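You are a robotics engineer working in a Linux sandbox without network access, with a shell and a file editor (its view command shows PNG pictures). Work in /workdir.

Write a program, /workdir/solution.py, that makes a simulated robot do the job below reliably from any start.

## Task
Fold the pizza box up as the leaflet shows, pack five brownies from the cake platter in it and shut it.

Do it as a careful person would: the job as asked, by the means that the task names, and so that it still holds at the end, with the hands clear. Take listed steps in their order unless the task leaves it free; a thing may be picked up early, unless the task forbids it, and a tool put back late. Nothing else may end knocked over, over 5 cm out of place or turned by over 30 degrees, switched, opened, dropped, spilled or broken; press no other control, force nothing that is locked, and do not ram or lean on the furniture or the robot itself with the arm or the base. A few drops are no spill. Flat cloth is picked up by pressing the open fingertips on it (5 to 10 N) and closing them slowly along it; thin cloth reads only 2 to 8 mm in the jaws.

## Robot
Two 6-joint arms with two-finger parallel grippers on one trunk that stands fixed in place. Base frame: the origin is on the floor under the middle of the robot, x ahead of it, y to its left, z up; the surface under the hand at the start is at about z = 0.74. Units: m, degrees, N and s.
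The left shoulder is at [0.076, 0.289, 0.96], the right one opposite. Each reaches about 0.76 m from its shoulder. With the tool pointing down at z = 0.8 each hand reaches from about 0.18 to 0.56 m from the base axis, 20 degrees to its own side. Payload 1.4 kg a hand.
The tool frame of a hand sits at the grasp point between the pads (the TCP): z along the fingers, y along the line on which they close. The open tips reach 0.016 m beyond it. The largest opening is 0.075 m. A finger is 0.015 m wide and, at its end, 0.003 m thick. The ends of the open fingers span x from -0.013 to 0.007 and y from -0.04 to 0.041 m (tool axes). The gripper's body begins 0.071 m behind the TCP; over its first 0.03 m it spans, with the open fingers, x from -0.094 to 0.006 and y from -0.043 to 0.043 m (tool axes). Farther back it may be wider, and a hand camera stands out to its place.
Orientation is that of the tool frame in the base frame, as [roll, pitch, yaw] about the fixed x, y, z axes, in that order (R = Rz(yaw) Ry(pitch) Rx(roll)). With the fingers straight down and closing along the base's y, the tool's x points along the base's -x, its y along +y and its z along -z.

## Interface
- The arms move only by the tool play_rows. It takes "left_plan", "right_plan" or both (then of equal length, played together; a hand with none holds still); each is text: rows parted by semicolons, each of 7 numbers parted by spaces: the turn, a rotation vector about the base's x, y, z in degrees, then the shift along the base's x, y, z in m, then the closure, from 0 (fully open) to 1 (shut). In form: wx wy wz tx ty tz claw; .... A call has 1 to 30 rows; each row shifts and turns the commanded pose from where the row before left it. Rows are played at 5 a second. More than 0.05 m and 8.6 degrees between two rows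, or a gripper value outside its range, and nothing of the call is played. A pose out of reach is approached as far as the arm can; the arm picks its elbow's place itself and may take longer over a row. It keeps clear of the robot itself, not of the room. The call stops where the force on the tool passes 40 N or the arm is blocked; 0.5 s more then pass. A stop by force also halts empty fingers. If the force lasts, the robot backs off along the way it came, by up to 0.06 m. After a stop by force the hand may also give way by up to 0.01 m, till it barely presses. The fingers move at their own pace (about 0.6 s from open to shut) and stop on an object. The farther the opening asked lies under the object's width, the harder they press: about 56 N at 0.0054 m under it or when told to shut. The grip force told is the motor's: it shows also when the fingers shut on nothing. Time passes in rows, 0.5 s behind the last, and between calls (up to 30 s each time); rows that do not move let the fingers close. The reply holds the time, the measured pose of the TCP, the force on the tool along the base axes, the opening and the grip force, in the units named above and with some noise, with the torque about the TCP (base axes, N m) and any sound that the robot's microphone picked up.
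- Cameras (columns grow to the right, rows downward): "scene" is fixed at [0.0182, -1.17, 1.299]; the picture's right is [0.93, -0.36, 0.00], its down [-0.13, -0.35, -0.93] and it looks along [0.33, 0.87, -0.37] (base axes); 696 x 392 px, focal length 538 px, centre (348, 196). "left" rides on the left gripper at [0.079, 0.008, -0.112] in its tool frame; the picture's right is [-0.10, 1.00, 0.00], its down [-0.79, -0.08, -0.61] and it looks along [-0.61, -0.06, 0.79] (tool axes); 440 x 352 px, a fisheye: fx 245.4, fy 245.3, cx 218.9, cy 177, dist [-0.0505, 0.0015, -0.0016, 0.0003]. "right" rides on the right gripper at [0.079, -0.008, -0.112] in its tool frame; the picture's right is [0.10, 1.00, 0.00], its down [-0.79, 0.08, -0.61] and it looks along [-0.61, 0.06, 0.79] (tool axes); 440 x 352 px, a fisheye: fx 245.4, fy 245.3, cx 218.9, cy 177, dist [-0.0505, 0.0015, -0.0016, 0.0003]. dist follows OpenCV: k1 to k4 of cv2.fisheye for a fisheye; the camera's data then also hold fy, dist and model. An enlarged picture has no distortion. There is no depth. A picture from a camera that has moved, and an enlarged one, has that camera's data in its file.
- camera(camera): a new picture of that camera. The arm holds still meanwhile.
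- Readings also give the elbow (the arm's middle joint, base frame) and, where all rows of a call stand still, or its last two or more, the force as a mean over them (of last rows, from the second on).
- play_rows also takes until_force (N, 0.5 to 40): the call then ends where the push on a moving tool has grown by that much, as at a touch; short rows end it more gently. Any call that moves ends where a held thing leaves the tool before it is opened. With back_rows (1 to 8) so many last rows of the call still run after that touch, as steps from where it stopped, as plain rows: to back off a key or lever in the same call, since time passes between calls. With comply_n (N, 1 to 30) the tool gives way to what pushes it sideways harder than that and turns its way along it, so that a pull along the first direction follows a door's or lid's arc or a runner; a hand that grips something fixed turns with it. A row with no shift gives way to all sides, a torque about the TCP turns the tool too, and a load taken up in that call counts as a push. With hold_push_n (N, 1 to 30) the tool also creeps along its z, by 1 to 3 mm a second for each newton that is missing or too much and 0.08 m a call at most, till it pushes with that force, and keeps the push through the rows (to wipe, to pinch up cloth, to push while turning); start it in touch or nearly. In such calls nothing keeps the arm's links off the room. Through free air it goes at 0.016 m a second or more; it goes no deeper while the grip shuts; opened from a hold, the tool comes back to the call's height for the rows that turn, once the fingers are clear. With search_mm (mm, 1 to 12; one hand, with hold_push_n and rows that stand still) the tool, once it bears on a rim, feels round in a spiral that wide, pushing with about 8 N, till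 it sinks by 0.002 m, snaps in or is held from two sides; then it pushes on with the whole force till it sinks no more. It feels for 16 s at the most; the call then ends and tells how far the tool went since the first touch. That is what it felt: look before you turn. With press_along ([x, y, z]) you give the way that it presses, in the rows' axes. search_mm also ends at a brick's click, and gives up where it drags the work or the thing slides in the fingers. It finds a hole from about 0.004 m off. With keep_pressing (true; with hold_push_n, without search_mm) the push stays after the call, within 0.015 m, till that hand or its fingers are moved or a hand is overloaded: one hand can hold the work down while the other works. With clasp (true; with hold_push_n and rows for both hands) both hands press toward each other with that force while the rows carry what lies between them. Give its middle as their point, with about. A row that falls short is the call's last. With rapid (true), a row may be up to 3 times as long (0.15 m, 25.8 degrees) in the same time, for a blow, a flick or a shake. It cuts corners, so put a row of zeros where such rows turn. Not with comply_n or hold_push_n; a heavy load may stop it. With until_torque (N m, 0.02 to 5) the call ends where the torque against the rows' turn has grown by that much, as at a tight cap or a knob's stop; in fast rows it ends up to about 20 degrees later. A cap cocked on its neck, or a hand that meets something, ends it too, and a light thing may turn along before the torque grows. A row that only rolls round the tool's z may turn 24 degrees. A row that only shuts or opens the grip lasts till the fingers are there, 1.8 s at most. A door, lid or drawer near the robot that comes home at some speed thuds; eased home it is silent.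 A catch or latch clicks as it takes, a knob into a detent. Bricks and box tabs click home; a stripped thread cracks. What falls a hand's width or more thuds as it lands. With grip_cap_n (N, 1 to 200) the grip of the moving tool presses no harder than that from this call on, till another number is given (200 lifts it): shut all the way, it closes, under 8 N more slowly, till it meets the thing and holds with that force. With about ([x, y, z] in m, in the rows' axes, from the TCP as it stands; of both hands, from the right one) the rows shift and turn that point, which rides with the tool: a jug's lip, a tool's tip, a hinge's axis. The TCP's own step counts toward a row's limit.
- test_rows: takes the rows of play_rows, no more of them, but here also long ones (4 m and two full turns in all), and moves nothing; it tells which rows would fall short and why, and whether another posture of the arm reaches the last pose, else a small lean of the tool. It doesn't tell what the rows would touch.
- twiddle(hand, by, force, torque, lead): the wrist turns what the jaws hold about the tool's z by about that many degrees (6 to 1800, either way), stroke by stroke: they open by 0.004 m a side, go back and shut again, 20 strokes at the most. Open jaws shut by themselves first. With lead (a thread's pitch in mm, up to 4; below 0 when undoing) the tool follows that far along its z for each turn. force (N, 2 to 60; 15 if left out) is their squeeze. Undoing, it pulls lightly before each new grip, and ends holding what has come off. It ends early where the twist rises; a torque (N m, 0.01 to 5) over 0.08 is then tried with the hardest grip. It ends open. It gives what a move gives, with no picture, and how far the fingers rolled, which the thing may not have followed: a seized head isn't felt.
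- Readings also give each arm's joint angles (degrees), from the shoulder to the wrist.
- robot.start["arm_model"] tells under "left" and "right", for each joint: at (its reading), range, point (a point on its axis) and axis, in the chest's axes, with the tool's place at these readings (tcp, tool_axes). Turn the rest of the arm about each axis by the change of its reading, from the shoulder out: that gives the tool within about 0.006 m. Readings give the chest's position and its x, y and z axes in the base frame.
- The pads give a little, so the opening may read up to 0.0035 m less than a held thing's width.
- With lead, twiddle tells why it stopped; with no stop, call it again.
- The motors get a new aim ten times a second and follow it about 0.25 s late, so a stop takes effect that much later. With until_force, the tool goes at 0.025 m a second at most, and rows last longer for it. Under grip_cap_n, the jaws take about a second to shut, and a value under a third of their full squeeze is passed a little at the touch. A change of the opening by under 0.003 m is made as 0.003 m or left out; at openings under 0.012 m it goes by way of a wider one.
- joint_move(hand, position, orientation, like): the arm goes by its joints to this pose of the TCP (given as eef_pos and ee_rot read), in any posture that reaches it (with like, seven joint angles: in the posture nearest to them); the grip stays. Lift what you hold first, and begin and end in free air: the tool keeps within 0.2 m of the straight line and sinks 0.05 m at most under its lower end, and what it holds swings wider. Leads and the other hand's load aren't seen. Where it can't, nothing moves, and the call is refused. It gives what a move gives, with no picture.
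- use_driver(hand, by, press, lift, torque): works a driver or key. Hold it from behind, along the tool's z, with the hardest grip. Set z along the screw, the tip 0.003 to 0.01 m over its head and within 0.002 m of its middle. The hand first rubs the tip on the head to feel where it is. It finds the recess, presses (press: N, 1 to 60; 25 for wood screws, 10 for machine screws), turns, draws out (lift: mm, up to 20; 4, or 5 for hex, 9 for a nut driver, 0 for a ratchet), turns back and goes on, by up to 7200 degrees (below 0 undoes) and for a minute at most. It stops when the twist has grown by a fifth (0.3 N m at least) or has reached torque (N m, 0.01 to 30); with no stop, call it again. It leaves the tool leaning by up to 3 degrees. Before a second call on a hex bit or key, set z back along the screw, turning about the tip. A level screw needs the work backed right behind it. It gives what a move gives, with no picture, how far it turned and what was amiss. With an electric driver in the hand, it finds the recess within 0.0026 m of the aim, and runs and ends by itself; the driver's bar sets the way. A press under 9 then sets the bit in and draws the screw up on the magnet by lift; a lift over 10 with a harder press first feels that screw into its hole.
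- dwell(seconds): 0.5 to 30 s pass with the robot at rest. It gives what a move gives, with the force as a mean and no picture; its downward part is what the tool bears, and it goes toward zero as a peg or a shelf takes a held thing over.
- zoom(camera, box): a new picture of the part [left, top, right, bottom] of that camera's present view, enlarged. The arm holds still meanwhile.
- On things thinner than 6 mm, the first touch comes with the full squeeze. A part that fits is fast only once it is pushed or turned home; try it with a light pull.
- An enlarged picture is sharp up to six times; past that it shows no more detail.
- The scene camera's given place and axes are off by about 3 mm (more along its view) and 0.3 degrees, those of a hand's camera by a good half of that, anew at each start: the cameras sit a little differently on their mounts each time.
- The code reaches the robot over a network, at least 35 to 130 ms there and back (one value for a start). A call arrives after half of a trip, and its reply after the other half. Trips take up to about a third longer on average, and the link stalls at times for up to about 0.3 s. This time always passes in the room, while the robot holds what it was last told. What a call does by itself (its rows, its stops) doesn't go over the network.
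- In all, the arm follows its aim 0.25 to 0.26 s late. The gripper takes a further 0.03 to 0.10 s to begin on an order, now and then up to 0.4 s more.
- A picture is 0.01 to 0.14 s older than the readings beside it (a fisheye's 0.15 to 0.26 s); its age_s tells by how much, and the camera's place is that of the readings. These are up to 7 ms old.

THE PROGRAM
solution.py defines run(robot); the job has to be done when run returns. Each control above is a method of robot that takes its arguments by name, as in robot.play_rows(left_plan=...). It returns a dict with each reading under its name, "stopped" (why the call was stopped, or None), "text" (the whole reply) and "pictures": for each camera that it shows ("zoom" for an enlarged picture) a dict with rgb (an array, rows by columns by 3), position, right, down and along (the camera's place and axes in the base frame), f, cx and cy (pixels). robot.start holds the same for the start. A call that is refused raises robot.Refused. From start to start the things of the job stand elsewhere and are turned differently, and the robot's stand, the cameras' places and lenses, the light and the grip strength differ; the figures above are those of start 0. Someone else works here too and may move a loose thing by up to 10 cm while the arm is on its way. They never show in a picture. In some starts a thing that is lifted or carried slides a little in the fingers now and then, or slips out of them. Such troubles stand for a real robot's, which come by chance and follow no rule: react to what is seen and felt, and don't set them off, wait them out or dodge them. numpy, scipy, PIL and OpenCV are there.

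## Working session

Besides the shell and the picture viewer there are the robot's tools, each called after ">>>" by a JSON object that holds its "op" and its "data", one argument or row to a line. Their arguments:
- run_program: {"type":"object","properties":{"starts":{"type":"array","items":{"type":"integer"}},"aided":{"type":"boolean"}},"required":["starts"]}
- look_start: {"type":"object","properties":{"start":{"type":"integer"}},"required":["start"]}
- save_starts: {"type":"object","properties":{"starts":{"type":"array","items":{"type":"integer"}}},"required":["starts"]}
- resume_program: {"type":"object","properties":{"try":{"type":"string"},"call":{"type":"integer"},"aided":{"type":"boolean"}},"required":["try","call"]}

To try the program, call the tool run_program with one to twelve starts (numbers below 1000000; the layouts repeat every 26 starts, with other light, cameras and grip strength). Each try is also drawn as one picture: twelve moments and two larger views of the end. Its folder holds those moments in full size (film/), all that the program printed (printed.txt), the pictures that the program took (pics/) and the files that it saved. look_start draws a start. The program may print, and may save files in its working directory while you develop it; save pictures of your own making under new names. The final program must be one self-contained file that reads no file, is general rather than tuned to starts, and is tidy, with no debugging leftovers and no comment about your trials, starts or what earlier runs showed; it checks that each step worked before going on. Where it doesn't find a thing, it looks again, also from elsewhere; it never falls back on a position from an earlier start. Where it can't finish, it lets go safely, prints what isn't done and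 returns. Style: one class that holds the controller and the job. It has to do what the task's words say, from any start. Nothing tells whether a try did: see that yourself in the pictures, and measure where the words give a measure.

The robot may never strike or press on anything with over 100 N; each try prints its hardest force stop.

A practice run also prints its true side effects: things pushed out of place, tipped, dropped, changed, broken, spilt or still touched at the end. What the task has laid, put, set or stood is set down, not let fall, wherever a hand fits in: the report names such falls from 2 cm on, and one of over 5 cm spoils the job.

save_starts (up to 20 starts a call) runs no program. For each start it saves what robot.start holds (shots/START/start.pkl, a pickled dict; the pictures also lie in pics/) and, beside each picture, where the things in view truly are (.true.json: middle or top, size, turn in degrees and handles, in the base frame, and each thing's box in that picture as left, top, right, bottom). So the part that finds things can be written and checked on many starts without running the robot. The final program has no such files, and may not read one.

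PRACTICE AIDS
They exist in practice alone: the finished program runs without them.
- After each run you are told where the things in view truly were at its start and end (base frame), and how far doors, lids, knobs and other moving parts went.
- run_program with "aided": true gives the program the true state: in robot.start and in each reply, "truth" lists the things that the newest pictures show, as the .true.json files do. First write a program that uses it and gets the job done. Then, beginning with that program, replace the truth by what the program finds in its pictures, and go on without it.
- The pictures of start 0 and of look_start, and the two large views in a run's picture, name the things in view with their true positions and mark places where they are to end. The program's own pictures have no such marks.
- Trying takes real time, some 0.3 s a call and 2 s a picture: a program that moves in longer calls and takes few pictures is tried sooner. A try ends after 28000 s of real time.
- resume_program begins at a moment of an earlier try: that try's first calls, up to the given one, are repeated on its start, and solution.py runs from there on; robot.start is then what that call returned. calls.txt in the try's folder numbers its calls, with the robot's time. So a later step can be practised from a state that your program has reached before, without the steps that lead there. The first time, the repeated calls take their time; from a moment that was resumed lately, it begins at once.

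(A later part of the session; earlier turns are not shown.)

>>> {"op": "run_program", "data": {
  "starts": [1,4,6,13,20,0,8,9,24,7],
  "aided": true
}}

```text
start 1: the program ran to its end; ended at 200 s after 106 calls; force stops 1, the hardest at 40 N; side effects: none; picture: runs/054_start1/film.png
truly, at the start (base frame, m): pizza box middle [0.325, -0.022, 0.741], turned 175.0 degrees; brownie middle [0.565, 0.005, 0.757], turned -91.0 degrees; pizza box inside top [0.325, -0.024, 0.743], turned 175.0 degrees; brownie middle [0.564, 0.083, 0.757], turned -92.0 degrees; brownie middle [0.566, -0.072, 0.757], turned -88.0 degrees; brownie middle [0.566, 0.16, 0.757], turned -87.0 degrees; brownie middle [0.565, -0.15, 0.757], turned -87.0 degrees; pizza box inner wall middle [0.341, 0.162, 0.741], turned to 0.0 degrees (shut 90.0, open 0.0); pizza box wall top middle [0.338, 0.133, 0.741], turned to -0.0 degrees (shut 90.0, open 0.0); pizza box front wall middle [0.336, 0.105, 0.741], turned to -0.0 degrees (shut 90.0, open 0.0); pizza box left front ear middle [0.457, 0.094, 0.741], turned to -0.0 degrees (shut 90.0, open 0.0); pizza box right front ear middle [0.214, 0.115, 0.741], turned to -0.0 degrees (shut 90.0, open 0.0); pizza box back wall middle [0.314, -0.149, 0.741], turned to -0.0 degrees (shut 90.0, open 0.0); pizza box lid middle [0.304, -0.27, 0.741], turned to 0.0 degrees (shut 90.0, open 0.0); pizza box right back ear middle [0.193, -0.138, 0.741], turned to 0.0 degrees (shut 90.0, open 0.0); pizza box left back ear middle [0.436, -0.159, 0.741], turned to 0.0 degrees (shut 90.0, open 0.0)
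truly, at the end (base frame, m): pizza box middle [0.278, 0.016, 0.742], turned 148.0 degrees; brownie middle [0.565, 0.005, 0.757], turned -91.0 degrees; pizza box inside top [0.277, 0.015, 0.743], turned 148.0 degrees; brownie middle [0.564, 0.083, 0.757], turned -92.0 degrees; brownie middle [0.566, -0.072, 0.757], turned -88.0 degrees; brownie middle [0.566, 0.16, 0.757], turned -87.0 degrees; brownie middle [0.565, -0.15, 0.757], turned -87.0 degrees; pizza box left lid wing middle [0.241, -0.258, 0.742], turned to 0.1 degrees (shut 90.0, open 0.0); pizza box right front ear middle [0.241, 0.189, 0.742], turned to 0.0 degrees (shut 90.0, open 0.0); pizza box lid flap middle [0.086, -0.296, 0.742], turned to 0.0 degrees (shut 90.0, open 0.0); pizza box left back ear middle [0.301, -0.146, 0.766], turned to -3.4 degrees (shut 90.0, open 0.0); pizza box inner wall middle [0.375, 0.174, 0.742], turned to 0.0 degrees (shut 90.0, open 0.0); pizza box lid middle [0.148, -0.196, 0.741], turned to 0.0 degrees (shut 90.0, open 0.0); pizza box wall top middle [0.36, 0.149, 0.742], turned to 0.2 degrees (shut 90.0, open 0.0); pizza box front wall middle [0.345, 0.125, 0.742], turned to -0.0 degrees (shut 90.0, open 0.0); yellow t-shirt middle [0.673, 0.459, 0.773], its own corners (two of the hem, then the upper outer ends) [[0.658, 0.416, 0.741], [0.653, 0.47, 0.741], [0.654, 0.558, 0.741], [0.725, 0.414, 0.741]], the middle of its top edge [0.675, 0.489, 0.797], 19% lying open
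truly, parts that move: pizza box inner wall turns from 90 (shut) to 0 (open) degrees: 0 at the start, 0 to 0 on the way, 0 at the end; pizza box wall top turns from 90 (shut) to 0 (open) degrees: -0 at the start, -0 to 0.2 on the way, 0.2 at the end; pizza box front wall turns from 90 (shut) to 0 (open) degrees: -0 at the start, -0 to 0.1 on the way, -0 at the end; pizza box left front ear turns from 90 (shut) to 0 (open) degrees: -0 at the start, -17.2 to -0 on the way, -3.4 at the end; pizza box right front ear turns from 90 (shut) to 0 (open) degrees: -0 at the start, -0 to -0 on the way, 0 at the end; pizza box back wall turns from 90 (shut) to 0 (open) degrees: -0 at the start, -0 to -0 on the way, 0 at the end; pizza box lid turns from 90 (shut) to 0 (open) degrees: 0 at the start, 0 to 0 on the way, 0 at the end; pizza box right back ear turns from 90 (shut) to 0 (open) degrees: 0 at the start, -0.1 to 0 on the way, -0.1 at the end
stage1 #14 t23; GIVEUP the box cannot be brought to where it can be worked on
MARK stop #103 t193 fFE=-3 fBE=-3 fS=76; MARK end #106 t200 fFE=-3 fBE=-3 fS=76;

start 4: the program ran to its end; ended at 764 s after 431 calls; force stops 1, the hardest at 40 N; side effects: none; picture: runs/054_start4/film.png
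truly, at the start (base frame, m): pizza box middle [0.474, 0.182, 0.741], turned 177.0 degrees; brownie middle [0.665, -0.1, 0.757], turned -87.0 degrees; pizza box inside top [0.474, 0.181, 0.743], turned 177.0 degrees; brownie middle [0.666, -0.022, 0.757], turned -88.0 degrees; brownie middle [0.665, 0.055, 0.757], turned -91.0 degrees; brownie middle [0.664, 0.133, 0.757], turned -92.0 degrees; brownie middle [0.666, 0.21, 0.757], turned -87.0 degrees; pizza box right side middle [0.352, 0.188, 0.741], turned to 0.0 degrees (shut 90.0, open 0.0); pizza box right back ear middle [0.346, 0.062, 0.741], turned to 0.0 degrees (shut 90.0, open 0.0); pizza box right front ear middle [0.359, 0.316, 0.741], turned to -0.0 degrees (shut 90.0, open 0.0); pizza box back wall middle [0.468, 0.055, 0.741], turned to -0.0 degrees (shut 90.0, open 0.0); pizza box front wall middle [0.48, 0.309, 0.741], turned to -0.0 degrees (shut 90.0, open 0.0); pizza box right lid wing middle [0.35, -0.065, 0.741], turned to 0.0 degrees (shut 90.0, open 0.0); pizza box wall top middle [0.482, 0.338, 0.741], turned to -0.0 degrees (shut 90.0, open 0.0); pizza box inner wall middle [0.483, 0.367, 0.741], turned to 0.0 degrees (shut 90.0, open 0.0); pizza box lid flap middle [0.456, -0.184, 0.741], turned to 0.0 degrees (shut 90.0, open 0.0)
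truly, at the end (base frame, m): pizza box middle [0.39, 0.003, 0.742], turned -170.0 degrees; brownie middle [0.665, -0.1, 0.757], turned -87.0 degrees; pizza box inside top [0.391, 0.001, 0.743], turned -170.0 degrees; brownie middle [0.666, -0.022, 0.757], turned -88.0 degrees; brownie middle [0.665, 0.055, 0.757], turned -91.0 degrees; brownie middle [0.664, 0.133, 0.757], turned -92.0 degrees; brownie middle [0.666, 0.21, 0.757], turned -87.0 degrees; pizza box lid flap middle [0.456, -0.358, 0.742], turned to 0.0 degrees (shut 90.0, open 0.0); pizza box right lid wing middle [0.325, -0.266, 0.742], turned to 0.1 degrees (shut 90.0, open 0.0); pizza box lid middle [0.435, -0.242, 0.741], turned to 0.0 degrees (shut 90.0, open 0.0); pizza box right back ear middle [0.316, -0.139, 0.767], turned to 3.8 degrees (shut 90.0, open 0.0); pizza box wall top middle [0.367, 0.133, 0.786], turned to 41.8 degrees (shut 90.0, open 0.0); pizza box inner wall middle [0.371, 0.111, 0.799], turned to 61.8 degrees (shut 90.0, open 0.0); pizza box left lid wing middle [0.546, -0.225, 0.742], turned to 0.1 degrees (shut 90.0, open 0.0); pizza box front wall middle [0.369, 0.119, 0.762], turned to 52.5 degrees (shut 90.0, open 0.0); pizza box back wall middle [0.413, -0.122, 0.742], turned to -0.0 degrees (shut 90.0, open 0.0)
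truly, parts that move: pizza box right side turns from 90 (shut) to 0 (open) degrees: 0 at the start, 0 to 150.9 on the way, 80.6 at the end; pizza box right back ear turns from 90 (shut) to 0 (open) degrees: 0 at the start, -41.3 to 30.5 on the way, 3.8 at the end; pizza box right front ear turns from 90 (shut) to 0 (open) degrees: -0 at the start, -41.4 to 150.8 on the way, 80.3 at the end; pizza box back wall turns from 90 (shut) to 0 (open) degrees: -0 at the start, -0.1 to 0.1 on the way, -0 at the end; pizza box front wall turns from 90 (shut) to 0 (open) degrees: -0 at the start, -0 to 92.8 on the way, 52.5 at the end; pizza box right lid wing turns from 90 (shut) to 0 (open) degrees: 0 at the start, 0 to 0.1 on the way, 0.1 at the end; pizza box wall top turns from 90 (shut) to 0 (open) degrees: -0 at the start, -0 to 89.1 on the way, 41.8 at the end; pizza box inner wall turns from 90 (shut) to 0 (open) degrees: 0 at the start, -0.5 to 109.8 on the way, 61.8 at the end
stage1 #14 t22; stage2 #133 t237; stage3 #159 t285; stage4 #215 t377; GIVEUP the front wall does not lock
MARK stop #429 t760 nS=81 nBE=4 nFE=80 FW=52 WT=42 IW=62 fBE=82 fS=80 fFE=80; MARK end #431 t764 nS=81 nBE=4 nFE=80 FW=52 WT=42 IW=62 fBE=82 fS=80 fFE=80;

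start 6: the program ran to its end; ended at 481 s after 243 calls; force stops 2, the hardest at 40 N; side effects: none; picture: runs/054_start6/film.png
truly, at the start (base frame, m): pizza box middle [0.28, -0.1, 0.741], turned -169.0 degrees; brownie middle [0.515, -0.095, 0.757], turned -91.0 degrees; pizza box inside top [0.28, -0.102, 0.743], turned -169.0 degrees; brownie middle [0.514, -0.017, 0.757], turned -92.0 degrees; brownie middle [0.516, 0.06, 0.757], turned -87.0 degrees; brownie middle [0.515, -0.25, 0.757], turned -87.0 degrees; brownie middle [0.516, -0.172, 0.757], turned -88.0 degrees; pizza box back wall middle [0.305, -0.225, 0.741], turned to -0.0 degrees (shut 90.0, open 0.0); pizza box lid middle [0.329, -0.344, 0.741], turned to 0.0 degrees (shut 90.0, open 0.0); pizza box right back ear middle [0.185, -0.248, 0.741], turned to 0.0 degrees (shut 90.0, open 0.0); pizza box right lid wing middle [0.219, -0.37, 0.741], turned to 0.0 degrees (shut 90.0, open 0.0); pizza box left back ear middle [0.424, -0.2, 0.741], turned to 0.0 degrees (shut 90.0, open 0.0); pizza box left lid wing middle [0.439, -0.326, 0.741], turned to 0.0 degrees (shut 90.0, open 0.0); pizza box right side middle [0.16, -0.124, 0.741], turned to 0.0 degrees (shut 90.0, open 0.0); pizza box left side middle [0.4, -0.076, 0.741], turned to 0.0 degrees (shut 90.0, open 0.0); pizza box lid flap middle [0.351, -0.46, 0.741], turned to 0.0 degrees (shut 90.0, open 0.0)
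truly, at the end (base frame, m): pizza box middle [0.357, 0.091, 0.742], turned 173.0 degrees; brownie middle [0.515, -0.095, 0.757], turned -91.0 degrees; pizza box inside top [0.356, 0.089, 0.743], turned 173.0 degrees; brownie middle [0.514, -0.017, 0.757], turned -92.0 degrees; brownie middle [0.516, 0.06, 0.757], turned -87.0 degrees; brownie middle [0.515, -0.25, 0.757], turned -87.0 degrees; brownie middle [0.516, -0.172, 0.757], turned -88.0 degrees; pizza box lid flap middle [0.309, -0.273, 0.742], turned to 0.1 degrees (shut 90.0, open 0.0); pizza box inner wall middle [0.38, 0.274, 0.742], turned to 0.1 degrees (shut 90.0, open 0.0); pizza box wall top middle [0.377, 0.246, 0.742], turned to 0.1 degrees (shut 90.0, open 0.0); pizza box right front ear middle [0.252, 0.233, 0.742], turned to 0.7 degrees (shut 90.0, open 0.0); pizza box front wall middle [0.373, 0.217, 0.742], turned to 0.0 degrees (shut 90.0, open 0.0); pizza box left front ear middle [0.481, 0.203, 0.764], turned to -1.4 degrees (shut 90.0, open 0.0); folded teal t-shirt middle [0.615, -0.43, 0.771], turned -89.0 degrees; yellow t-shirt middle [0.623, 0.359, 0.773], its own corners (two of the hem, then the upper outer ends) [[0.608, 0.316, 0.741], [0.603, 0.37, 0.741], [0.604, 0.458, 0.741], [0.675, 0.314, 0.741]], the middle of its top edge [0.625, 0.389, 0.797], 19% lying open; pizza box lid middle [0.324, -0.157, 0.741], turned to 0.0 degrees (shut 90.0, open 0.0)
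truly, parts that move: pizza box back wall turns from 90 (shut) to 0 (open) degrees: -0 at the start, -1.4 to 0.1 on the way, -0 at the end; pizza box lid turns from 90 (shut) to 0 (open) degrees: 0 at the start, 0 to 0 on the way, 0 at the end; pizza box right back ear turns from 90 (shut) to 0 (open) degrees: 0 at the start, 0 to 0.1 on the way, 0.1 at the end; pizza box right lid wing turns from 90 (shut) to 0 (open) degrees: 0 at the start, 0 to 0.1 on the way, 0.1 at the end; pizza box left back ear turns from 90 (shut) to 0 (open) degrees: 0 at the start, 0 to 0 on the way, 0 at the end; pizza box left lid wing turns from 90 (shut) to 0 (open) degrees: 0 at the start, 0 to 0.2 on the way, 0.2 at the end; pizza box right side turns from 90 (shut) to 0 (open) degrees: 0 at the start, 0 to 5.3 on the way, 0.9 at the end; pizza box left side turns from 90 (shut) to 0 (open) degrees: 0 at the start, 0 to 127.4 on the way, 63.2 at the end
stage1 #14 t23; GIVEUP the near side does not stay up
MARK stop #239 t472 fS=63 fFE=-4; MARK end #243 t481 fS=63;

start 13: the program ran to its end; ended at 997 s after 521 calls; force stops 0; side effects: none; picture: runs/054_start13/film.png
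truly, at the start (base frame, m): pizza box middle [0.476, -0.11, 0.741], turned 174.0 degrees; brownie middle [0.716, -0.172, 0.757], turned -88.0 degrees; pizza box inside top [0.475, -0.112, 0.743], turned 174.0 degrees; brownie middle [0.714, -0.017, 0.757], turned -92.0 degrees; brownie middle [0.715, -0.25, 0.757], turned -87.0 degrees; brownie middle [0.716, 0.06, 0.757], turned -87.0 degrees; brownie middle [0.715, -0.095, 0.757], turned -91.0 degrees; pizza box right back ear middle [0.342, -0.224, 0.741], turned to 0.0 degrees (shut 90.0, open 0.0); pizza box right side middle [0.354, -0.098, 0.741], turned to 0.0 degrees (shut 90.0, open 0.0); pizza box right lid wing middle [0.339, -0.351, 0.741], turned to 0.0 degrees (shut 90.0, open 0.0); pizza box back wall middle [0.463, -0.237, 0.741], turned to -0.0 degrees (shut 90.0, open 0.0); pizza box right front ear middle [0.367, 0.029, 0.741], turned to -0.0 degrees (shut 90.0, open 0.0); pizza box lid middle [0.451, -0.358, 0.741], turned to 0.0 degrees (shut 90.0, open 0.0); pizza box inner wall middle [0.494, 0.074, 0.741], turned to 0.0 degrees (shut 90.0, open 0.0); pizza box wall top middle [0.491, 0.045, 0.741], turned to -0.0 degrees (shut 90.0, open 0.0); pizza box front wall middle [0.488, 0.017, 0.741], turned to -0.0 degrees (shut 90.0, open 0.0)
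truly, at the end (base frame, m): pizza box middle [0.444, 0.039, 0.742], turned 179.0 degrees; brownie middle [0.716, -0.172, 0.757], turned -88.0 degrees; pizza box inside top [0.444, 0.038, 0.743], turned 179.0 degrees; brownie middle [0.714, -0.017, 0.757], turned -92.0 degrees; brownie middle [0.715, -0.25, 0.757], turned -87.0 degrees; brownie middle [0.716, 0.06, 0.757], turned -87.0 degrees; brownie middle [0.715, -0.095, 0.757], turned -91.0 degrees; pizza box lid flap middle [0.439, -0.327, 0.742], turned to 0.3 degrees (shut 90.0, open 0.0); pizza box right lid wing middle [0.328, -0.212, 0.742], turned to 0.0 degrees (shut 90.0, open 0.0); pizza box wall top middle [0.445, 0.173, 0.785], turned to 24.4 degrees (shut 90.0, open 0.0); pizza box lid middle [0.441, -0.21, 0.742], turned to -0.0 degrees (shut 90.0, open 0.0); pizza box inner wall middle [0.445, 0.151, 0.799], turned to 78.6 degrees (shut 90.0, open 0.0); pizza box right front ear middle [0.374, 0.141, 0.771], turned to 84.3 degrees (shut 90.0, open 0.0); pizza box front wall middle [0.445, 0.157, 0.762], turned to 52.2 degrees (shut 90.0, open 0.0); pizza box left lid wing middle [0.553, -0.215, 0.742], turned to 0.1 degrees (shut 90.0, open 0.0); pizza box left front ear middle [0.521, 0.142, 0.774], turned to 80.0 degrees (shut 90.0, open 0.0)
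truly, parts that move: pizza box right back ear turns from 90 (shut) to 0 (open) degrees: 0 at the start, -54.6 to 1 on the way, 0.8 at the end; pizza box right side turns from 90 (shut) to 0 (open) degrees: 0 at the start, 0 to 154.9 on the way, 82.4 at the end; pizza box right lid wing turns from 90 (shut) to 0 (open) degrees: 0 at the start, 0 to 0.1 on the way, 0 at the end; pizza box back wall turns from 90 (shut) to 0 (open) degrees: -0 at the start, -0.1 to 0.2 on the way, 0 at the end; pizza box right front ear turns from 90 (shut) to 0 (open) degrees: -0 at the start, -54.6 to 162.6 on the way, 84.3 at the end; pizza box lid turns from 90 (shut) to 0 (open) degrees: 0 at the start, -0.3 to 0.1 on the way, -0 at the end; pizza box inner wall turns from 90 (shut) to 0 (open) degrees: 0 at the start, -0.6 to 136.2 on the way, 78.6 at the end; pizza box wall top turns from 90 (shut) to 0 (open) degrees: -0 at the start, -1.5 to 87.3 on the way, 24.4 at the end
stage1 #14 t21; stage2 #242 t474; stage3 #282 t545; stage4 #375 t690; GIVEUP the box is not to be seen
MARK stop #519 t993 nS=82 nFE=84 IW=79 WT=24 FW=52 fFE=80 fS=74; MARK end #521 t997 nS=82 nFE=84 IW=79 WT=24 FW=52 fFE=80 fS=74;

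start 20: the program ran to its end; ended at 727 s after 408 calls; force stops 0; side effects: none; picture: runs/054_start20/film.png
truly, at the start (base frame, m): pizza box middle [0.376, 0.053, 0.741], turned -179.0 degrees; brownie middle [0.615, -0.15, 0.757], turned -87.0 degrees; pizza box inside top [0.376, 0.051, 0.743], turned -179.0 degrees; brownie middle [0.616, 0.16, 0.757], turned -87.0 degrees; brownie middle [0.616, -0.072, 0.757], turned -88.0 degrees; brownie middle [0.614, 0.083, 0.757], turned -92.0 degrees; brownie middle [0.615, 0.005, 0.757], turned -91.0 degrees; pizza box right front ear middle [0.251, 0.178, 0.741], turned to -0.0 degrees (shut 90.0, open 0.0); pizza box front wall middle [0.373, 0.18, 0.741], turned to -0.0 degrees (shut 90.0, open 0.0); pizza box wall top middle [0.373, 0.209, 0.741], turned to -0.0 degrees (shut 90.0, open 0.0); pizza box right side middle [0.254, 0.05, 0.741], turned to 0.0 degrees (shut 90.0, open 0.0); pizza box inner wall middle [0.372, 0.237, 0.741], turned to 0.0 degrees (shut 90.0, open 0.0); pizza box lid flap middle [0.382, -0.314, 0.741], turned to 0.0 degrees (shut 90.0, open 0.0); pizza box left front ear middle [0.495, 0.182, 0.741], turned to -0.0 degrees (shut 90.0, open 0.0); pizza box left side middle [0.498, 0.055, 0.741], turned to 0.0 degrees (shut 90.0, open 0.0); pizza box right back ear middle [0.256, -0.076, 0.741], turned to 0.0 degrees (shut 90.0, open 0.0)
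truly, at the end (base frame, m): pizza box middle [0.403, 0.063, 0.741], turned 175.0 degrees; brownie middle [0.615, -0.15, 0.757], turned -87.0 degrees; pizza box inside top [0.403, 0.061, 0.743], turned 175.0 degrees; brownie middle [0.616, 0.16, 0.757], turned -87.0 degrees; brownie middle [0.616, -0.072, 0.757], turned -88.0 degrees; brownie middle [0.614, 0.083, 0.757], turned -92.0 degrees; brownie middle [0.615, 0.005, 0.757], turned -91.0 degrees; pizza box lid flap middle [0.373, -0.303, 0.746], turned to 0.1 degrees (shut 90.0, open 0.0); pizza box inner wall middle [0.415, 0.203, 0.812], turned to 1.3 degrees (shut 90.0, open 0.0); pizza box wall top middle [0.415, 0.198, 0.784], turned to 28.2 degrees (shut 90.0, open 0.0); pizza box right front ear middle [0.333, 0.172, 0.776], turned to 80.4 degrees (shut 90.0, open 0.0); pizza box front wall middle [0.413, 0.181, 0.761], turned to 49.4 degrees (shut 90.0, open 0.0); pizza box right lid wing middle [0.271, -0.18, 0.745], turned to 0.1 degrees (shut 90.0, open 0.0); pizza box lid middle [0.383, -0.186, 0.745], turned to -1.6 degrees (shut 90.0, open 0.0); pizza box left front ear middle [0.512, 0.16, 0.78], turned to 75.6 degrees (shut 90.0, open 0.0); pizza box left lid wing middle [0.494, -0.198, 0.745], turned to 0.1 degrees (shut 90.0, open 0.0)
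truly, parts that move: pizza box right front ear turns from 90 (shut) to 0 (open) degrees: -0 at the start, -1.3 to 155.9 on the way, 80.4 at the end; pizza box front wall turns from 90 (shut) to 0 (open) degrees: -0 at the start, -0 to 87.8 on the way, 49.4 at the end; pizza box wall top turns from 90 (shut) to 0 (open) degrees: -0 at the start, -0 to 73.2 on the way, 28.2 at the end; pizza box right side turns from 90 (shut) to 0 (open) degrees: 0 at the start, 0 to 104.1 on the way, 67.6 at the end; pizza box inner wall turns from 90 (shut) to 0 (open) degrees: 0 at the start, -6.6 to 12.2 on the way, 1.3 at the end; pizza box lid flap turns from 90 (shut) to 0 (open) degrees: 0 at the start, 0 to 0.1 on the way, 0.1 at the end; pizza box left front ear turns from 90 (shut) to 0 (open) degrees: -0 at the start, -1.2 to 148.2 on the way, 75.6 at the end; pizza box left side turns from 90 (shut) to 0 (open) degrees: 0 at the start, 0 to 93.7 on the way, 36.8 at the end
stage1 #16 t24; stage2 #132 t252; stage3 #158 t295; stage4 #257 t442; GIVEUP the front wall does not lock
MARK stop #404 t719 nFE=80 FW=68 WT=28 nS=68 fFE=76 fS=37 nBE=76 BW=2 fBE=5; MARK end #408 t727 nFE=80 FW=49 WT=28 nS=68 fFE=76 fS=37 nBE=76 BW=2 fBE=5 L=-2;

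start 0: the program ran to its end; ended at 903 s after 501 calls; force stops 0; side effects: none; picture: runs/054_start0/film.png
truly, at the start (base frame, m): pizza box middle [0.428, -0.04, 0.741], turned -177.0 degrees; brownie middle [0.615, -0.2, 0.757], turned -87.0 degrees; pizza box inside top [0.428, -0.041, 0.743], turned -177.0 degrees; brownie middle [0.616, -0.122, 0.757], turned -88.0 degrees; brownie middle [0.614, 0.033, 0.757], turned -92.0 degrees; brownie middle [0.616, 0.11, 0.757], turned -87.0 degrees; brownie middle [0.615, -0.045, 0.757], turned -91.0 degrees; pizza box right front ear middle [0.299, 0.081, 0.741], turned to -0.0 degrees (shut 90.0, open 0.0); pizza box right back ear middle [0.313, -0.173, 0.741], turned to 0.0 degrees (shut 90.0, open 0.0); pizza box right lid wing middle [0.33, -0.298, 0.741], turned to 0.0 degrees (shut 90.0, open 0.0); pizza box back wall middle [0.435, -0.167, 0.741], turned to -0.0 degrees (shut 90.0, open 0.0); pizza box front wall middle [0.421, 0.088, 0.741], turned to -0.0 degrees (shut 90.0, open 0.0); pizza box wall top middle [0.42, 0.116, 0.741], turned to -0.0 degrees (shut 90.0, open 0.0); pizza box inner wall middle [0.418, 0.145, 0.741], turned to 0.0 degrees (shut 90.0, open 0.0); pizza box lid middle [0.441, -0.289, 0.741], turned to 0.0 degrees (shut 90.0, open 0.0); pizza box right side middle [0.306, -0.046, 0.741], turned to 0.0 degrees (shut 90.0, open 0.0)
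truly, at the end (base frame, m): pizza box middle [0.41, 0.051, 0.742], turned -179.0 degrees; brownie middle [0.615, -0.2, 0.757], turned -87.0 degrees; pizza box inside top [0.41, 0.049, 0.743], turned -179.0 degrees; brownie middle [0.616, -0.122, 0.757], turned -88.0 degrees; brownie middle [0.614, 0.033, 0.757], turned -92.0 degrees; brownie middle [0.616, 0.11, 0.757], turned -87.0 degrees; brownie middle [0.615, -0.045, 0.757], turned -91.0 degrees; pizza box lid flap middle [0.417, -0.316, 0.742], turned to 0.2 degrees (shut 90.0, open 0.0); pizza box right lid wing middle [0.303, -0.204, 0.742], turned to 0.1 degrees (shut 90.0, open 0.0); pizza box wall top middle [0.407, 0.183, 0.785], turned to 47.5 degrees (shut 90.0, open 0.0); pizza box lid middle [0.415, -0.199, 0.741], turned to 0.0 degrees (shut 90.0, open 0.0); pizza box inner wall middle [0.408, 0.158, 0.796], turned to 63.1 degrees (shut 90.0, open 0.0); pizza box right front ear middle [0.337, 0.152, 0.77], turned to 81.8 degrees (shut 90.0, open 0.0); pizza box front wall middle [0.407, 0.168, 0.762], turned to 52.2 degrees (shut 90.0, open 0.0); pizza box left front ear middle [0.479, 0.154, 0.771], turned to 82.6 degrees (shut 90.0, open 0.0); pizza box left lid wing middle [0.527, -0.2, 0.742], turned to 0.1 degrees (shut 90.0, open 0.0)
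truly, parts that move: pizza box right front ear turns from 90 (shut) to 0 (open) degrees: -0 at the start, -58.4 to 152.1 on the way, 81.8 at the end; pizza box right back ear turns from 90 (shut) to 0 (open) degrees: 0 at the start, -58.3 to 40.1 on the way, 7 at the end; pizza box right lid wing turns from 90 (shut) to 0 (open) degrees: 0 at the start, 0 to 0.1 on the way, 0.1 at the end; pizza box back wall turns from 90 (shut) to 0 (open) degrees: -0 at the start, -0 to 0.1 on the way, -0 at the end; pizza box front wall turns from 90 (shut) to 0 (open) degrees: -0 at the start, -0 to 91.2 on the way, 52.2 at the end; pizza box wall top turns from 90 (shut) to 0 (open) degrees: -0 at the start, -0 to 88.4 on the way, 47.5 at the end; pizza box inner wall turns from 90 (shut) to 0 (open) degrees: 0 at the start, -1.3 to 110.9 on the way, 63.1 at the end; pizza box lid turns from 90 (shut) to 0 (open) degrees: 0 at the start, -0.1 to 0 on the way, 0 at the end
stage1 #14 t23; stage2 #136 t249; stage3 #181 t334; stage4 #249 t445; GIVEUP the front wall does not lock
MARK stop #499 t900 nFE=82 nBE=7 FW=52 WT=48 IW=63 nS=83 fFE=83 fS=82 fBE=80; MARK end #501 t903 nFE=82 nBE=7 FW=52 WT=48 IW=63 nS=83 fFE=83 fS=82 fBE=80;

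start 8: the program ran to its end; ended at 194 s after 99 calls; force stops 0; side effects: none; picture: runs/054_start8/film.png
truly, at the start (base frame, m): pizza box middle [0.287, -0.085, 0.741], turned 171.0 degrees; brownie middle [0.514, -0.017, 0.757], turned -92.0 degrees; pizza box inside top [0.286, -0.087, 0.743], turned 171.0 degrees; brownie middle [0.515, -0.095, 0.757], turned -91.0 degrees; brownie middle [0.516, 0.06, 0.757], turned -87.0 degrees; brownie middle [0.516, -0.172, 0.757], turned -88.0 degrees; brownie middle [0.515, -0.25, 0.757], turned -87.0 degrees; pizza box wall top middle [0.311, 0.069, 0.741], turned to -0.0 degrees (shut 90.0, open 0.0); pizza box front wall middle [0.306, 0.04, 0.741], turned to -0.0 degrees (shut 90.0, open 0.0); pizza box inner wall middle [0.315, 0.097, 0.741], turned to 0.0 degrees (shut 90.0, open 0.0); pizza box right front ear middle [0.186, 0.06, 0.741], turned to -0.0 degrees (shut 90.0, open 0.0); pizza box left front ear middle [0.427, 0.022, 0.741], turned to -0.0 degrees (shut 90.0, open 0.0); pizza box right side middle [0.166, -0.066, 0.741], turned to 0.0 degrees (shut 90.0, open 0.0); pizza box back wall middle [0.267, -0.211, 0.741], turned to -0.0 degrees (shut 90.0, open 0.0); pizza box left side middle [0.407, -0.104, 0.741], turned to 0.0 degrees (shut 90.0, open 0.0); pizza box left back ear middle [0.387, -0.23, 0.741], turned to 0.0 degrees (shut 90.0, open 0.0)
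truly, at the end (base frame, m): pizza box middle [0.356, -0.001, 0.742], turned 173.0 degrees; brownie middle [0.514, -0.017, 0.757], turned -92.0 degrees; pizza box inside top [0.356, -0.003, 0.743], turned 173.0 degrees; brownie middle [0.515, -0.095, 0.757], turned -91.0 degrees; brownie middle [0.516, 0.06, 0.757], turned -87.0 degrees; brownie middle [0.516, -0.172, 0.757], turned -88.0 degrees; brownie middle [0.515, -0.25, 0.757], turned -87.0 degrees; pizza box lid flap middle [0.313, -0.365, 0.742], turned to 0.3 degrees (shut 90.0, open 0.0); pizza box lid middle [0.327, -0.249, 0.741], turned to -0.0 degrees (shut 90.0, open 0.0); pizza box left lid wing middle [0.438, -0.265, 0.742], turned to 0.0 degrees (shut 90.0, open 0.0); pizza box right lid wing middle [0.215, -0.239, 0.742], turned to 0.0 degrees (shut 90.0, open 0.0); pizza box inner wall middle [0.378, 0.182, 0.742], turned to -0.0 degrees (shut 90.0, open 0.0); folded teal t-shirt middle [0.615, -0.43, 0.771], turned -89.0 degrees; pizza box wall top middle [0.374, 0.154, 0.742], turned to 0.1 degrees (shut 90.0, open 0.0); yellow t-shirt middle [0.623, 0.359, 0.773], its own corners (two of the hem, then the upper outer ends) [[0.608, 0.316, 0.741], [0.603, 0.37, 0.741], [0.604, 0.458, 0.741], [0.675, 0.314, 0.741]], the middle of its top edge [0.625, 0.389, 0.797], 19% lying open; folded blue t-shirt middle [0.625, -0.426, 0.75], turned -91.0 degrees
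truly, parts that move: pizza box wall top turns from 90 (shut) to 0 (open) degrees: -0 at the start, -0 to 0.1 on the way, 0.1 at the end; pizza box front wall turns from 90 (shut) to 0 (open) degrees: -0 at the start, -0 to -0 on the way, 0 at the end; pizza box inner wall turns from 90 (shut) to 0 (open) degrees: 0 at the start, 0 to 0 on the way, -0 at the end; pizza box right front ear turns from 90 (shut) to 0 (open) degrees: -0 at the start, -0 to -0 on the way, 0 at the end; pizza box left front ear turns from 90 (shut) to 0 (open) degrees: -0 at the start, -27.1 to -0 on the way, -10.3 at the end; pizza box right side turns from 90 (shut) to 0 (open) degrees: 0 at the start, 0 to 0 on the way, 0 at the end; pizza box back wall turns from 90 (shut) to 0 (open) degrees: -0 at the start, -0 to -0 on the way, 0 at the end; pizza box left side turns from 90 (shut) to 0 (open) degrees: 0 at the start, 0 to 146.4 on the way, 67 at the end
stage1 #14 t22; GIVEUP the box cannot be brought to where it can be worked on
MARK stop #95 t177 fFE=-10 fS=67 fBE=-9; MARK end #99 t194 fFE=-10 fS=67 fBE=-9;

start 9: the program ran to its end; ended at 776 s after 409 calls; force stops 1, the hardest at 40 N; side effects: none; picture: runs/054_start9/film.png
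truly, at the start (base frame, m): pizza box middle [0.357, 0.06, 0.741], turned -178.0 degrees; brownie middle [0.565, 0.055, 0.757], turned -91.0 degrees; pizza box inside top [0.357, 0.059, 0.743], turned -178.0 degrees; brownie middle [0.564, 0.133, 0.757], turned -92.0 degrees; brownie middle [0.565, -0.1, 0.757], turned -87.0 degrees; brownie middle [0.566, -0.022, 0.757], turned -88.0 degrees; brownie middle [0.566, 0.21, 0.757], turned -87.0 degrees; pizza box right back ear middle [0.24, -0.071, 0.741], turned to 0.0 degrees (shut 90.0, open 0.0); pizza box back wall middle [0.362, -0.067, 0.741], turned to -0.0 degrees (shut 90.0, open 0.0); pizza box right side middle [0.235, 0.055, 0.741], turned to 0.0 degrees (shut 90.0, open 0.0); pizza box right lid wing middle [0.255, -0.197, 0.741], turned to 0.0 degrees (shut 90.0, open 0.0); pizza box right front ear middle [0.23, 0.183, 0.741], turned to -0.0 degrees (shut 90.0, open 0.0); pizza box front wall middle [0.352, 0.187, 0.741], turned to -0.0 degrees (shut 90.0, open 0.0); pizza box wall top middle [0.351, 0.216, 0.741], turned to -0.0 degrees (shut 90.0, open 0.0); pizza box lid middle [0.367, -0.189, 0.741], turned to 0.0 degrees (shut 90.0, open 0.0); pizza box inner wall middle [0.349, 0.245, 0.741], turned to 0.0 degrees (shut 90.0, open 0.0)
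truly, at the end (base frame, m): pizza box middle [0.381, 0.041, 0.741], turned 169.0 degrees; brownie middle [0.565, 0.055, 0.757], turned -91.0 degrees; pizza box inside top [0.38, 0.039, 0.743], turned 169.0 degrees; brownie middle [0.564, 0.133, 0.757], turned -92.0 degrees; brownie middle [0.565, -0.1, 0.757], turned -87.0 degrees; brownie middle [0.566, -0.022, 0.757], turned -88.0 degrees; brownie middle [0.566, 0.21, 0.757], turned -87.0 degrees; pizza box lid flap middle [0.31, -0.319, 0.742], turned to 0.0 degrees (shut 90.0, open 0.0); pizza box lid middle [0.333, -0.204, 0.742], turned to -1.2 degrees (shut 90.0, open 0.0); pizza box wall top middle [0.407, 0.172, 0.785], turned to 18.4 degrees (shut 90.0, open 0.0); pizza box inner wall middle [0.403, 0.154, 0.804], turned to 70.6 degrees (shut 90.0, open 0.0); pizza box left lid wing middle [0.442, -0.229, 0.742], turned to 0.1 degrees (shut 90.0, open 0.0); pizza box right front ear middle [0.326, 0.157, 0.774], turned to 80.7 degrees (shut 90.0, open 0.0); pizza box right lid wing middle [0.222, -0.186, 0.742], turned to 0.1 degrees (shut 90.0, open 0.0); pizza box front wall middle [0.403, 0.156, 0.762], turned to 52.5 degrees (shut 90.0, open 0.0); pizza box left front ear middle [0.474, 0.127, 0.773], turned to 81.4 degrees (shut 90.0, open 0.0)
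truly, parts that move: pizza box right back ear turns from 90 (shut) to 0 (open) degrees: 0 at the start, -6.2 to 154.5 on the way, 79.1 at the end; pizza box back wall turns from 90 (shut) to 0 (open) degrees: -0 at the start, -0.1 to 19.5 on the way, 1.9 at the end; pizza box right side turns from 90 (shut) to 0 (open) degrees: 0 at the start, 0 to 122 on the way, 73.5 at the end; pizza box right lid wing turns from 90 (shut) to 0 (open) degrees: 0 at the start, 0 to 0.1 on the way, 0.1 at the end; pizza box right front ear turns from 90 (shut) to 0 (open) degrees: -0 at the start, -6.2 to 156.2 on the way, 80.7 at the end; pizza box front wall turns from 90 (shut) to 0 (open) degrees: -0 at the start, -0 to 93.1 on the way, 52.5 at the end; pizza box wall top turns from 90 (shut) to 0 (open) degrees: -0 at the start, -11.8 to 86.8 on the way, 18.4 at the end; pizza box lid turns from 90 (shut) to 0 (open) degrees: 0 at the start, -2.3 to 0.1 on the way, -1.2 at the end
stage1 #14 t23; stage2 #123 t233; stage3 #158 t304; stage4 #242 t438; GIVEUP the front wall does not lock
MARK stop #407 t772 nBE=79 BW=2 nS=74 nFE=81 FW=52 WT=18 IW=71 fFE=81 fS=75 fBE=79; MARK end #409 t776 nBE=79 BW=2 nS=74 nFE=81 FW=52 WT=18 IW=71 fFE=81 fS=75 fBE=79;

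start 24: the program ran to its end; ended at 512 s after 279 calls; force stops 4, the hardest at 40 N; side effects: none; picture: runs/054_start24/film.png
truly, at the start (base frame, m): pizza box middle [0.446, -0.017, 0.741], turned 164.0 degrees; brownie middle [0.666, 0.06, 0.757], turned -87.0 degrees; pizza box inside top [0.446, -0.019, 0.743], turned 164.0 degrees; brownie middle [0.666, -0.172, 0.757], turned -88.0 degrees; brownie middle [0.665, -0.095, 0.757], turned -91.0 degrees; brownie middle [0.664, -0.017, 0.757], turned -92.0 degrees; brownie middle [0.665, -0.25, 0.757], turned -87.0 degrees; pizza box right back ear middle [0.294, -0.105, 0.741], turned to 0.0 degrees (shut 90.0, open 0.0); pizza box right lid wing middle [0.268, -0.229, 0.741], turned to 0.0 degrees (shut 90.0, open 0.0); pizza box right side middle [0.329, 0.017, 0.741], turned to 0.0 degrees (shut 90.0, open 0.0); pizza box back wall middle [0.411, -0.139, 0.741], turned to -0.0 degrees (shut 90.0, open 0.0); pizza box right front ear middle [0.364, 0.139, 0.741], turned to -0.0 degrees (shut 90.0, open 0.0); pizza box lid middle [0.377, -0.256, 0.741], turned to -0.0 degrees (shut 90.0, open 0.0); pizza box lid flap middle [0.344, -0.369, 0.741], turned to 0.0 degrees (shut 90.0, open 0.0); pizza box front wall middle [0.481, 0.105, 0.741], turned to -0.0 degrees (shut 90.0, open 0.0); pizza box left lid wing middle [0.484, -0.291, 0.741], turned to 0.0 degrees (shut 90.0, open 0.0)
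truly, at the end (base frame, m): pizza box middle [0.505, 0.105, 0.741], turned 166.0 degrees; brownie middle [0.666, 0.06, 0.757], turned -87.0 degrees; pizza box inside top [0.505, 0.103, 0.743], turned 166.0 degrees; brownie middle [0.666, -0.172, 0.757], turned -88.0 degrees; brownie middle [0.665, -0.095, 0.757], turned -91.0 degrees; brownie middle [0.664, -0.017, 0.757], turned -92.0 degrees; brownie middle [0.665, -0.25, 0.757], turned -87.0 degrees; pizza box right front ear middle [0.425, 0.256, 0.76], turned to 0.0 degrees (shut 90.0, open 0.0); pizza box lid flap middle [0.417, -0.251, 0.742], turned to 0.0 degrees (shut 90.0, open 0.0); pizza box inner wall middle [0.549, 0.284, 0.742], turned to -0.0 degrees (shut 90.0, open 0.0); pizza box wall top middle [0.542, 0.256, 0.742], turned to 0.2 degrees (shut 90.0, open 0.0); pizza box right side middle [0.394, 0.132, 0.76], turned to 47.2 degrees (shut 90.0, open 0.0); pizza box front wall middle [0.536, 0.228, 0.742], turned to 0.0 degrees (shut 90.0, open 0.0); pizza box right lid wing middle [0.336, -0.114, 0.742], turned to 0.1 degrees (shut 90.0, open 0.0); pizza box lid middle [0.445, -0.137, 0.742], turned to -0.0 degrees (shut 90.0, open 0.0); pizza box left lid wing middle [0.554, -0.168, 0.742], turned to 0.1 degrees (shut 90.0, open 0.0)
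truly, parts that move: pizza box right back ear turns from 90 (shut) to 0 (open) degrees: 0 at the start, -0.6 to 0.7 on the way, -0.6 at the end; pizza box right lid wing turns from 90 (shut) to 0 (open) degrees: 0 at the start, 0 to 0.1 on the way, 0.1 at the end; pizza box right side turns from 90 (shut) to 0 (open) degrees: 0 at the start, 0 to 85.6 on the way, 47.2 at the end; pizza box back wall turns from 90 (shut) to 0 (open) degrees: -0 at the start, -0.1 to -0 on the way, 0 at the end; pizza box right front ear turns from 90 (shut) to 0 (open) degrees: -0 at the start, -0 to -0 on the way, 0 at the end; pizza box lid turns from 90 (shut) to 0 (open) degrees: -0 at the start, -0 to 0.1 on the way, -0 at the end; pizza box lid flap turns from 90 (shut) to 0 (open) degrees: 0 at the start, 0 to 0 on the way, 0 at the end; pizza box front wall turns from 90 (shut) to 0 (open) degrees: -0 at the start, -0 to 0.1 on the way, 0 at the end
stage1 #14 t22; GIVEUP the near side does not stay up
MARK stop #275 t502 nS=47 fS=77 fBE=-10 fFE=-13; MARK end #279 t512 nS=47 fS=77 fBE=-10 fFE=-13;

start 7: the program ran to its end; ended at 826 s after 417 calls; force stops 1, the hardest at 40 N; side effects: none; picture: runs/054_start7/film.png
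truly, at the start (base frame, m): pizza box middle [0.446, 0.147, 0.741], turned 180.0 degrees; brownie middle [0.666, -0.022, 0.757], turned -88.0 degrees; pizza box inside top [0.446, 0.145, 0.743], turned 180.0 degrees; brownie middle [0.664, 0.133, 0.757], turned -92.0 degrees; brownie middle [0.666, 0.21, 0.757], turned -87.0 degrees; brownie middle [0.665, -0.1, 0.757], turned -87.0 degrees; brownie middle [0.665, 0.055, 0.757], turned -91.0 degrees; pizza box right front ear middle [0.325, 0.275, 0.741], turned to -0.0 degrees (shut 90.0, open 0.0); pizza box right lid wing middle [0.334, -0.105, 0.741], turned to 0.0 degrees (shut 90.0, open 0.0); pizza box right side middle [0.324, 0.147, 0.741], turned to 0.0 degrees (shut 90.0, open 0.0); pizza box right back ear middle [0.324, 0.021, 0.741], turned to 0.0 degrees (shut 90.0, open 0.0); pizza box front wall middle [0.447, 0.274, 0.741], turned to -0.0 degrees (shut 90.0, open 0.0); pizza box wall top middle [0.447, 0.303, 0.741], turned to -0.0 degrees (shut 90.0, open 0.0); pizza box inner wall middle [0.447, 0.332, 0.741], turned to 0.0 degrees (shut 90.0, open 0.0); pizza box lid middle [0.446, -0.102, 0.741], turned to 0.0 degrees (shut 90.0, open 0.0); pizza box back wall middle [0.446, 0.02, 0.741], turned to -0.0 degrees (shut 90.0, open 0.0)
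truly, at the end (base frame, m): pizza box middle [0.461, 0.03, 0.741], turned 173.0 degrees; brownie middle [0.666, -0.022, 0.757], turned -88.0 degrees; pizza box inside top [0.461, 0.028, 0.743], turned 173.0 degrees; brownie middle [0.664, 0.133, 0.757], turned -92.0 degrees; brownie middle [0.666, 0.21, 0.757], turned -87.0 degrees; brownie middle [0.665, -0.1, 0.757], turned -87.0 degrees; brownie middle [0.665, 0.055, 0.757], turned -91.0 degrees; pizza box lid flap middle [0.419, -0.335, 0.742], turned to 0.3 degrees (shut 90.0, open 0.0); pizza box right lid wing middle [0.321, -0.209, 0.742], turned to 1.4 degrees (shut 90.0, open 0.0); pizza box lid middle [0.432, -0.218, 0.741], turned to -0.0 degrees (shut 90.0, open 0.0); pizza box inner wall middle [0.476, 0.167, 0.813], turned to 1.0 degrees (shut 90.0, open 0.0); pizza box right front ear middle [0.391, 0.144, 0.777], turned to 75.8 degrees (shut 90.0, open 0.0); pizza box wall top middle [0.476, 0.163, 0.785], turned to 27.2 degrees (shut 90.0, open 0.0); pizza box front wall middle [0.474, 0.146, 0.762], turned to 51.7 degrees (shut 90.0, open 0.0); pizza box left lid wing middle [0.544, -0.234, 0.742], turned to 0.1 degrees (shut 90.0, open 0.0); pizza box right back ear middle [0.35, -0.083, 0.769], turned to 23.0 degrees (shut 90.0, open 0.0)
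truly, parts that move: pizza box right front ear turns from 90 (shut) to 0 (open) degrees: -0 at the start, -54.8 to 148.3 on the way, 75.8 at the end; pizza box right lid wing turns from 90 (shut) to 0 (open) degrees: 0 at the start, 0 to 1.4 on the way, 1.4 at the end; pizza box right side turns from 90 (shut) to 0 (open) degrees: 0 at the start, 0 to 154.9 on the way, 64.4 at the end; pizza box right back ear turns from 90 (shut) to 0 (open) degrees: 0 at the start, -54.7 to 49.4 on the way, 23 at the end; pizza box front wall turns from 90 (shut) to 0 (open) degrees: -0 at the start, -0.1 to 91.2 on the way, 51.7 at the end; pizza box wall top turns from 90 (shut) to 0 (open) degrees: -0 at the start, -0 to 84.2 on the way, 27.2 at the end; pizza box inner wall turns from 90 (shut) to 0 (open) degrees: 0 at the start, -4.3 to 13.1 on the way, 1 at the end; pizza box lid turns from 90 (shut) to 0 (open) degrees: 0 at the start, -1.4 to 0 on the way, -0 at the end
stage1 #14 t24; stage2 #190 t385; stage3 #220 t447; stage4 #292 t565; GIVEUP the box is not to be seen
MARK stop #414 t819 nFE=76 nS=64 nBE=23 FW=52 WT=27 fFE=79 fS=60; MARK end #417 t826 nFE=76 nS=64 nBE=23 FW=52 WT=27 fFE=79 fS=60;
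```

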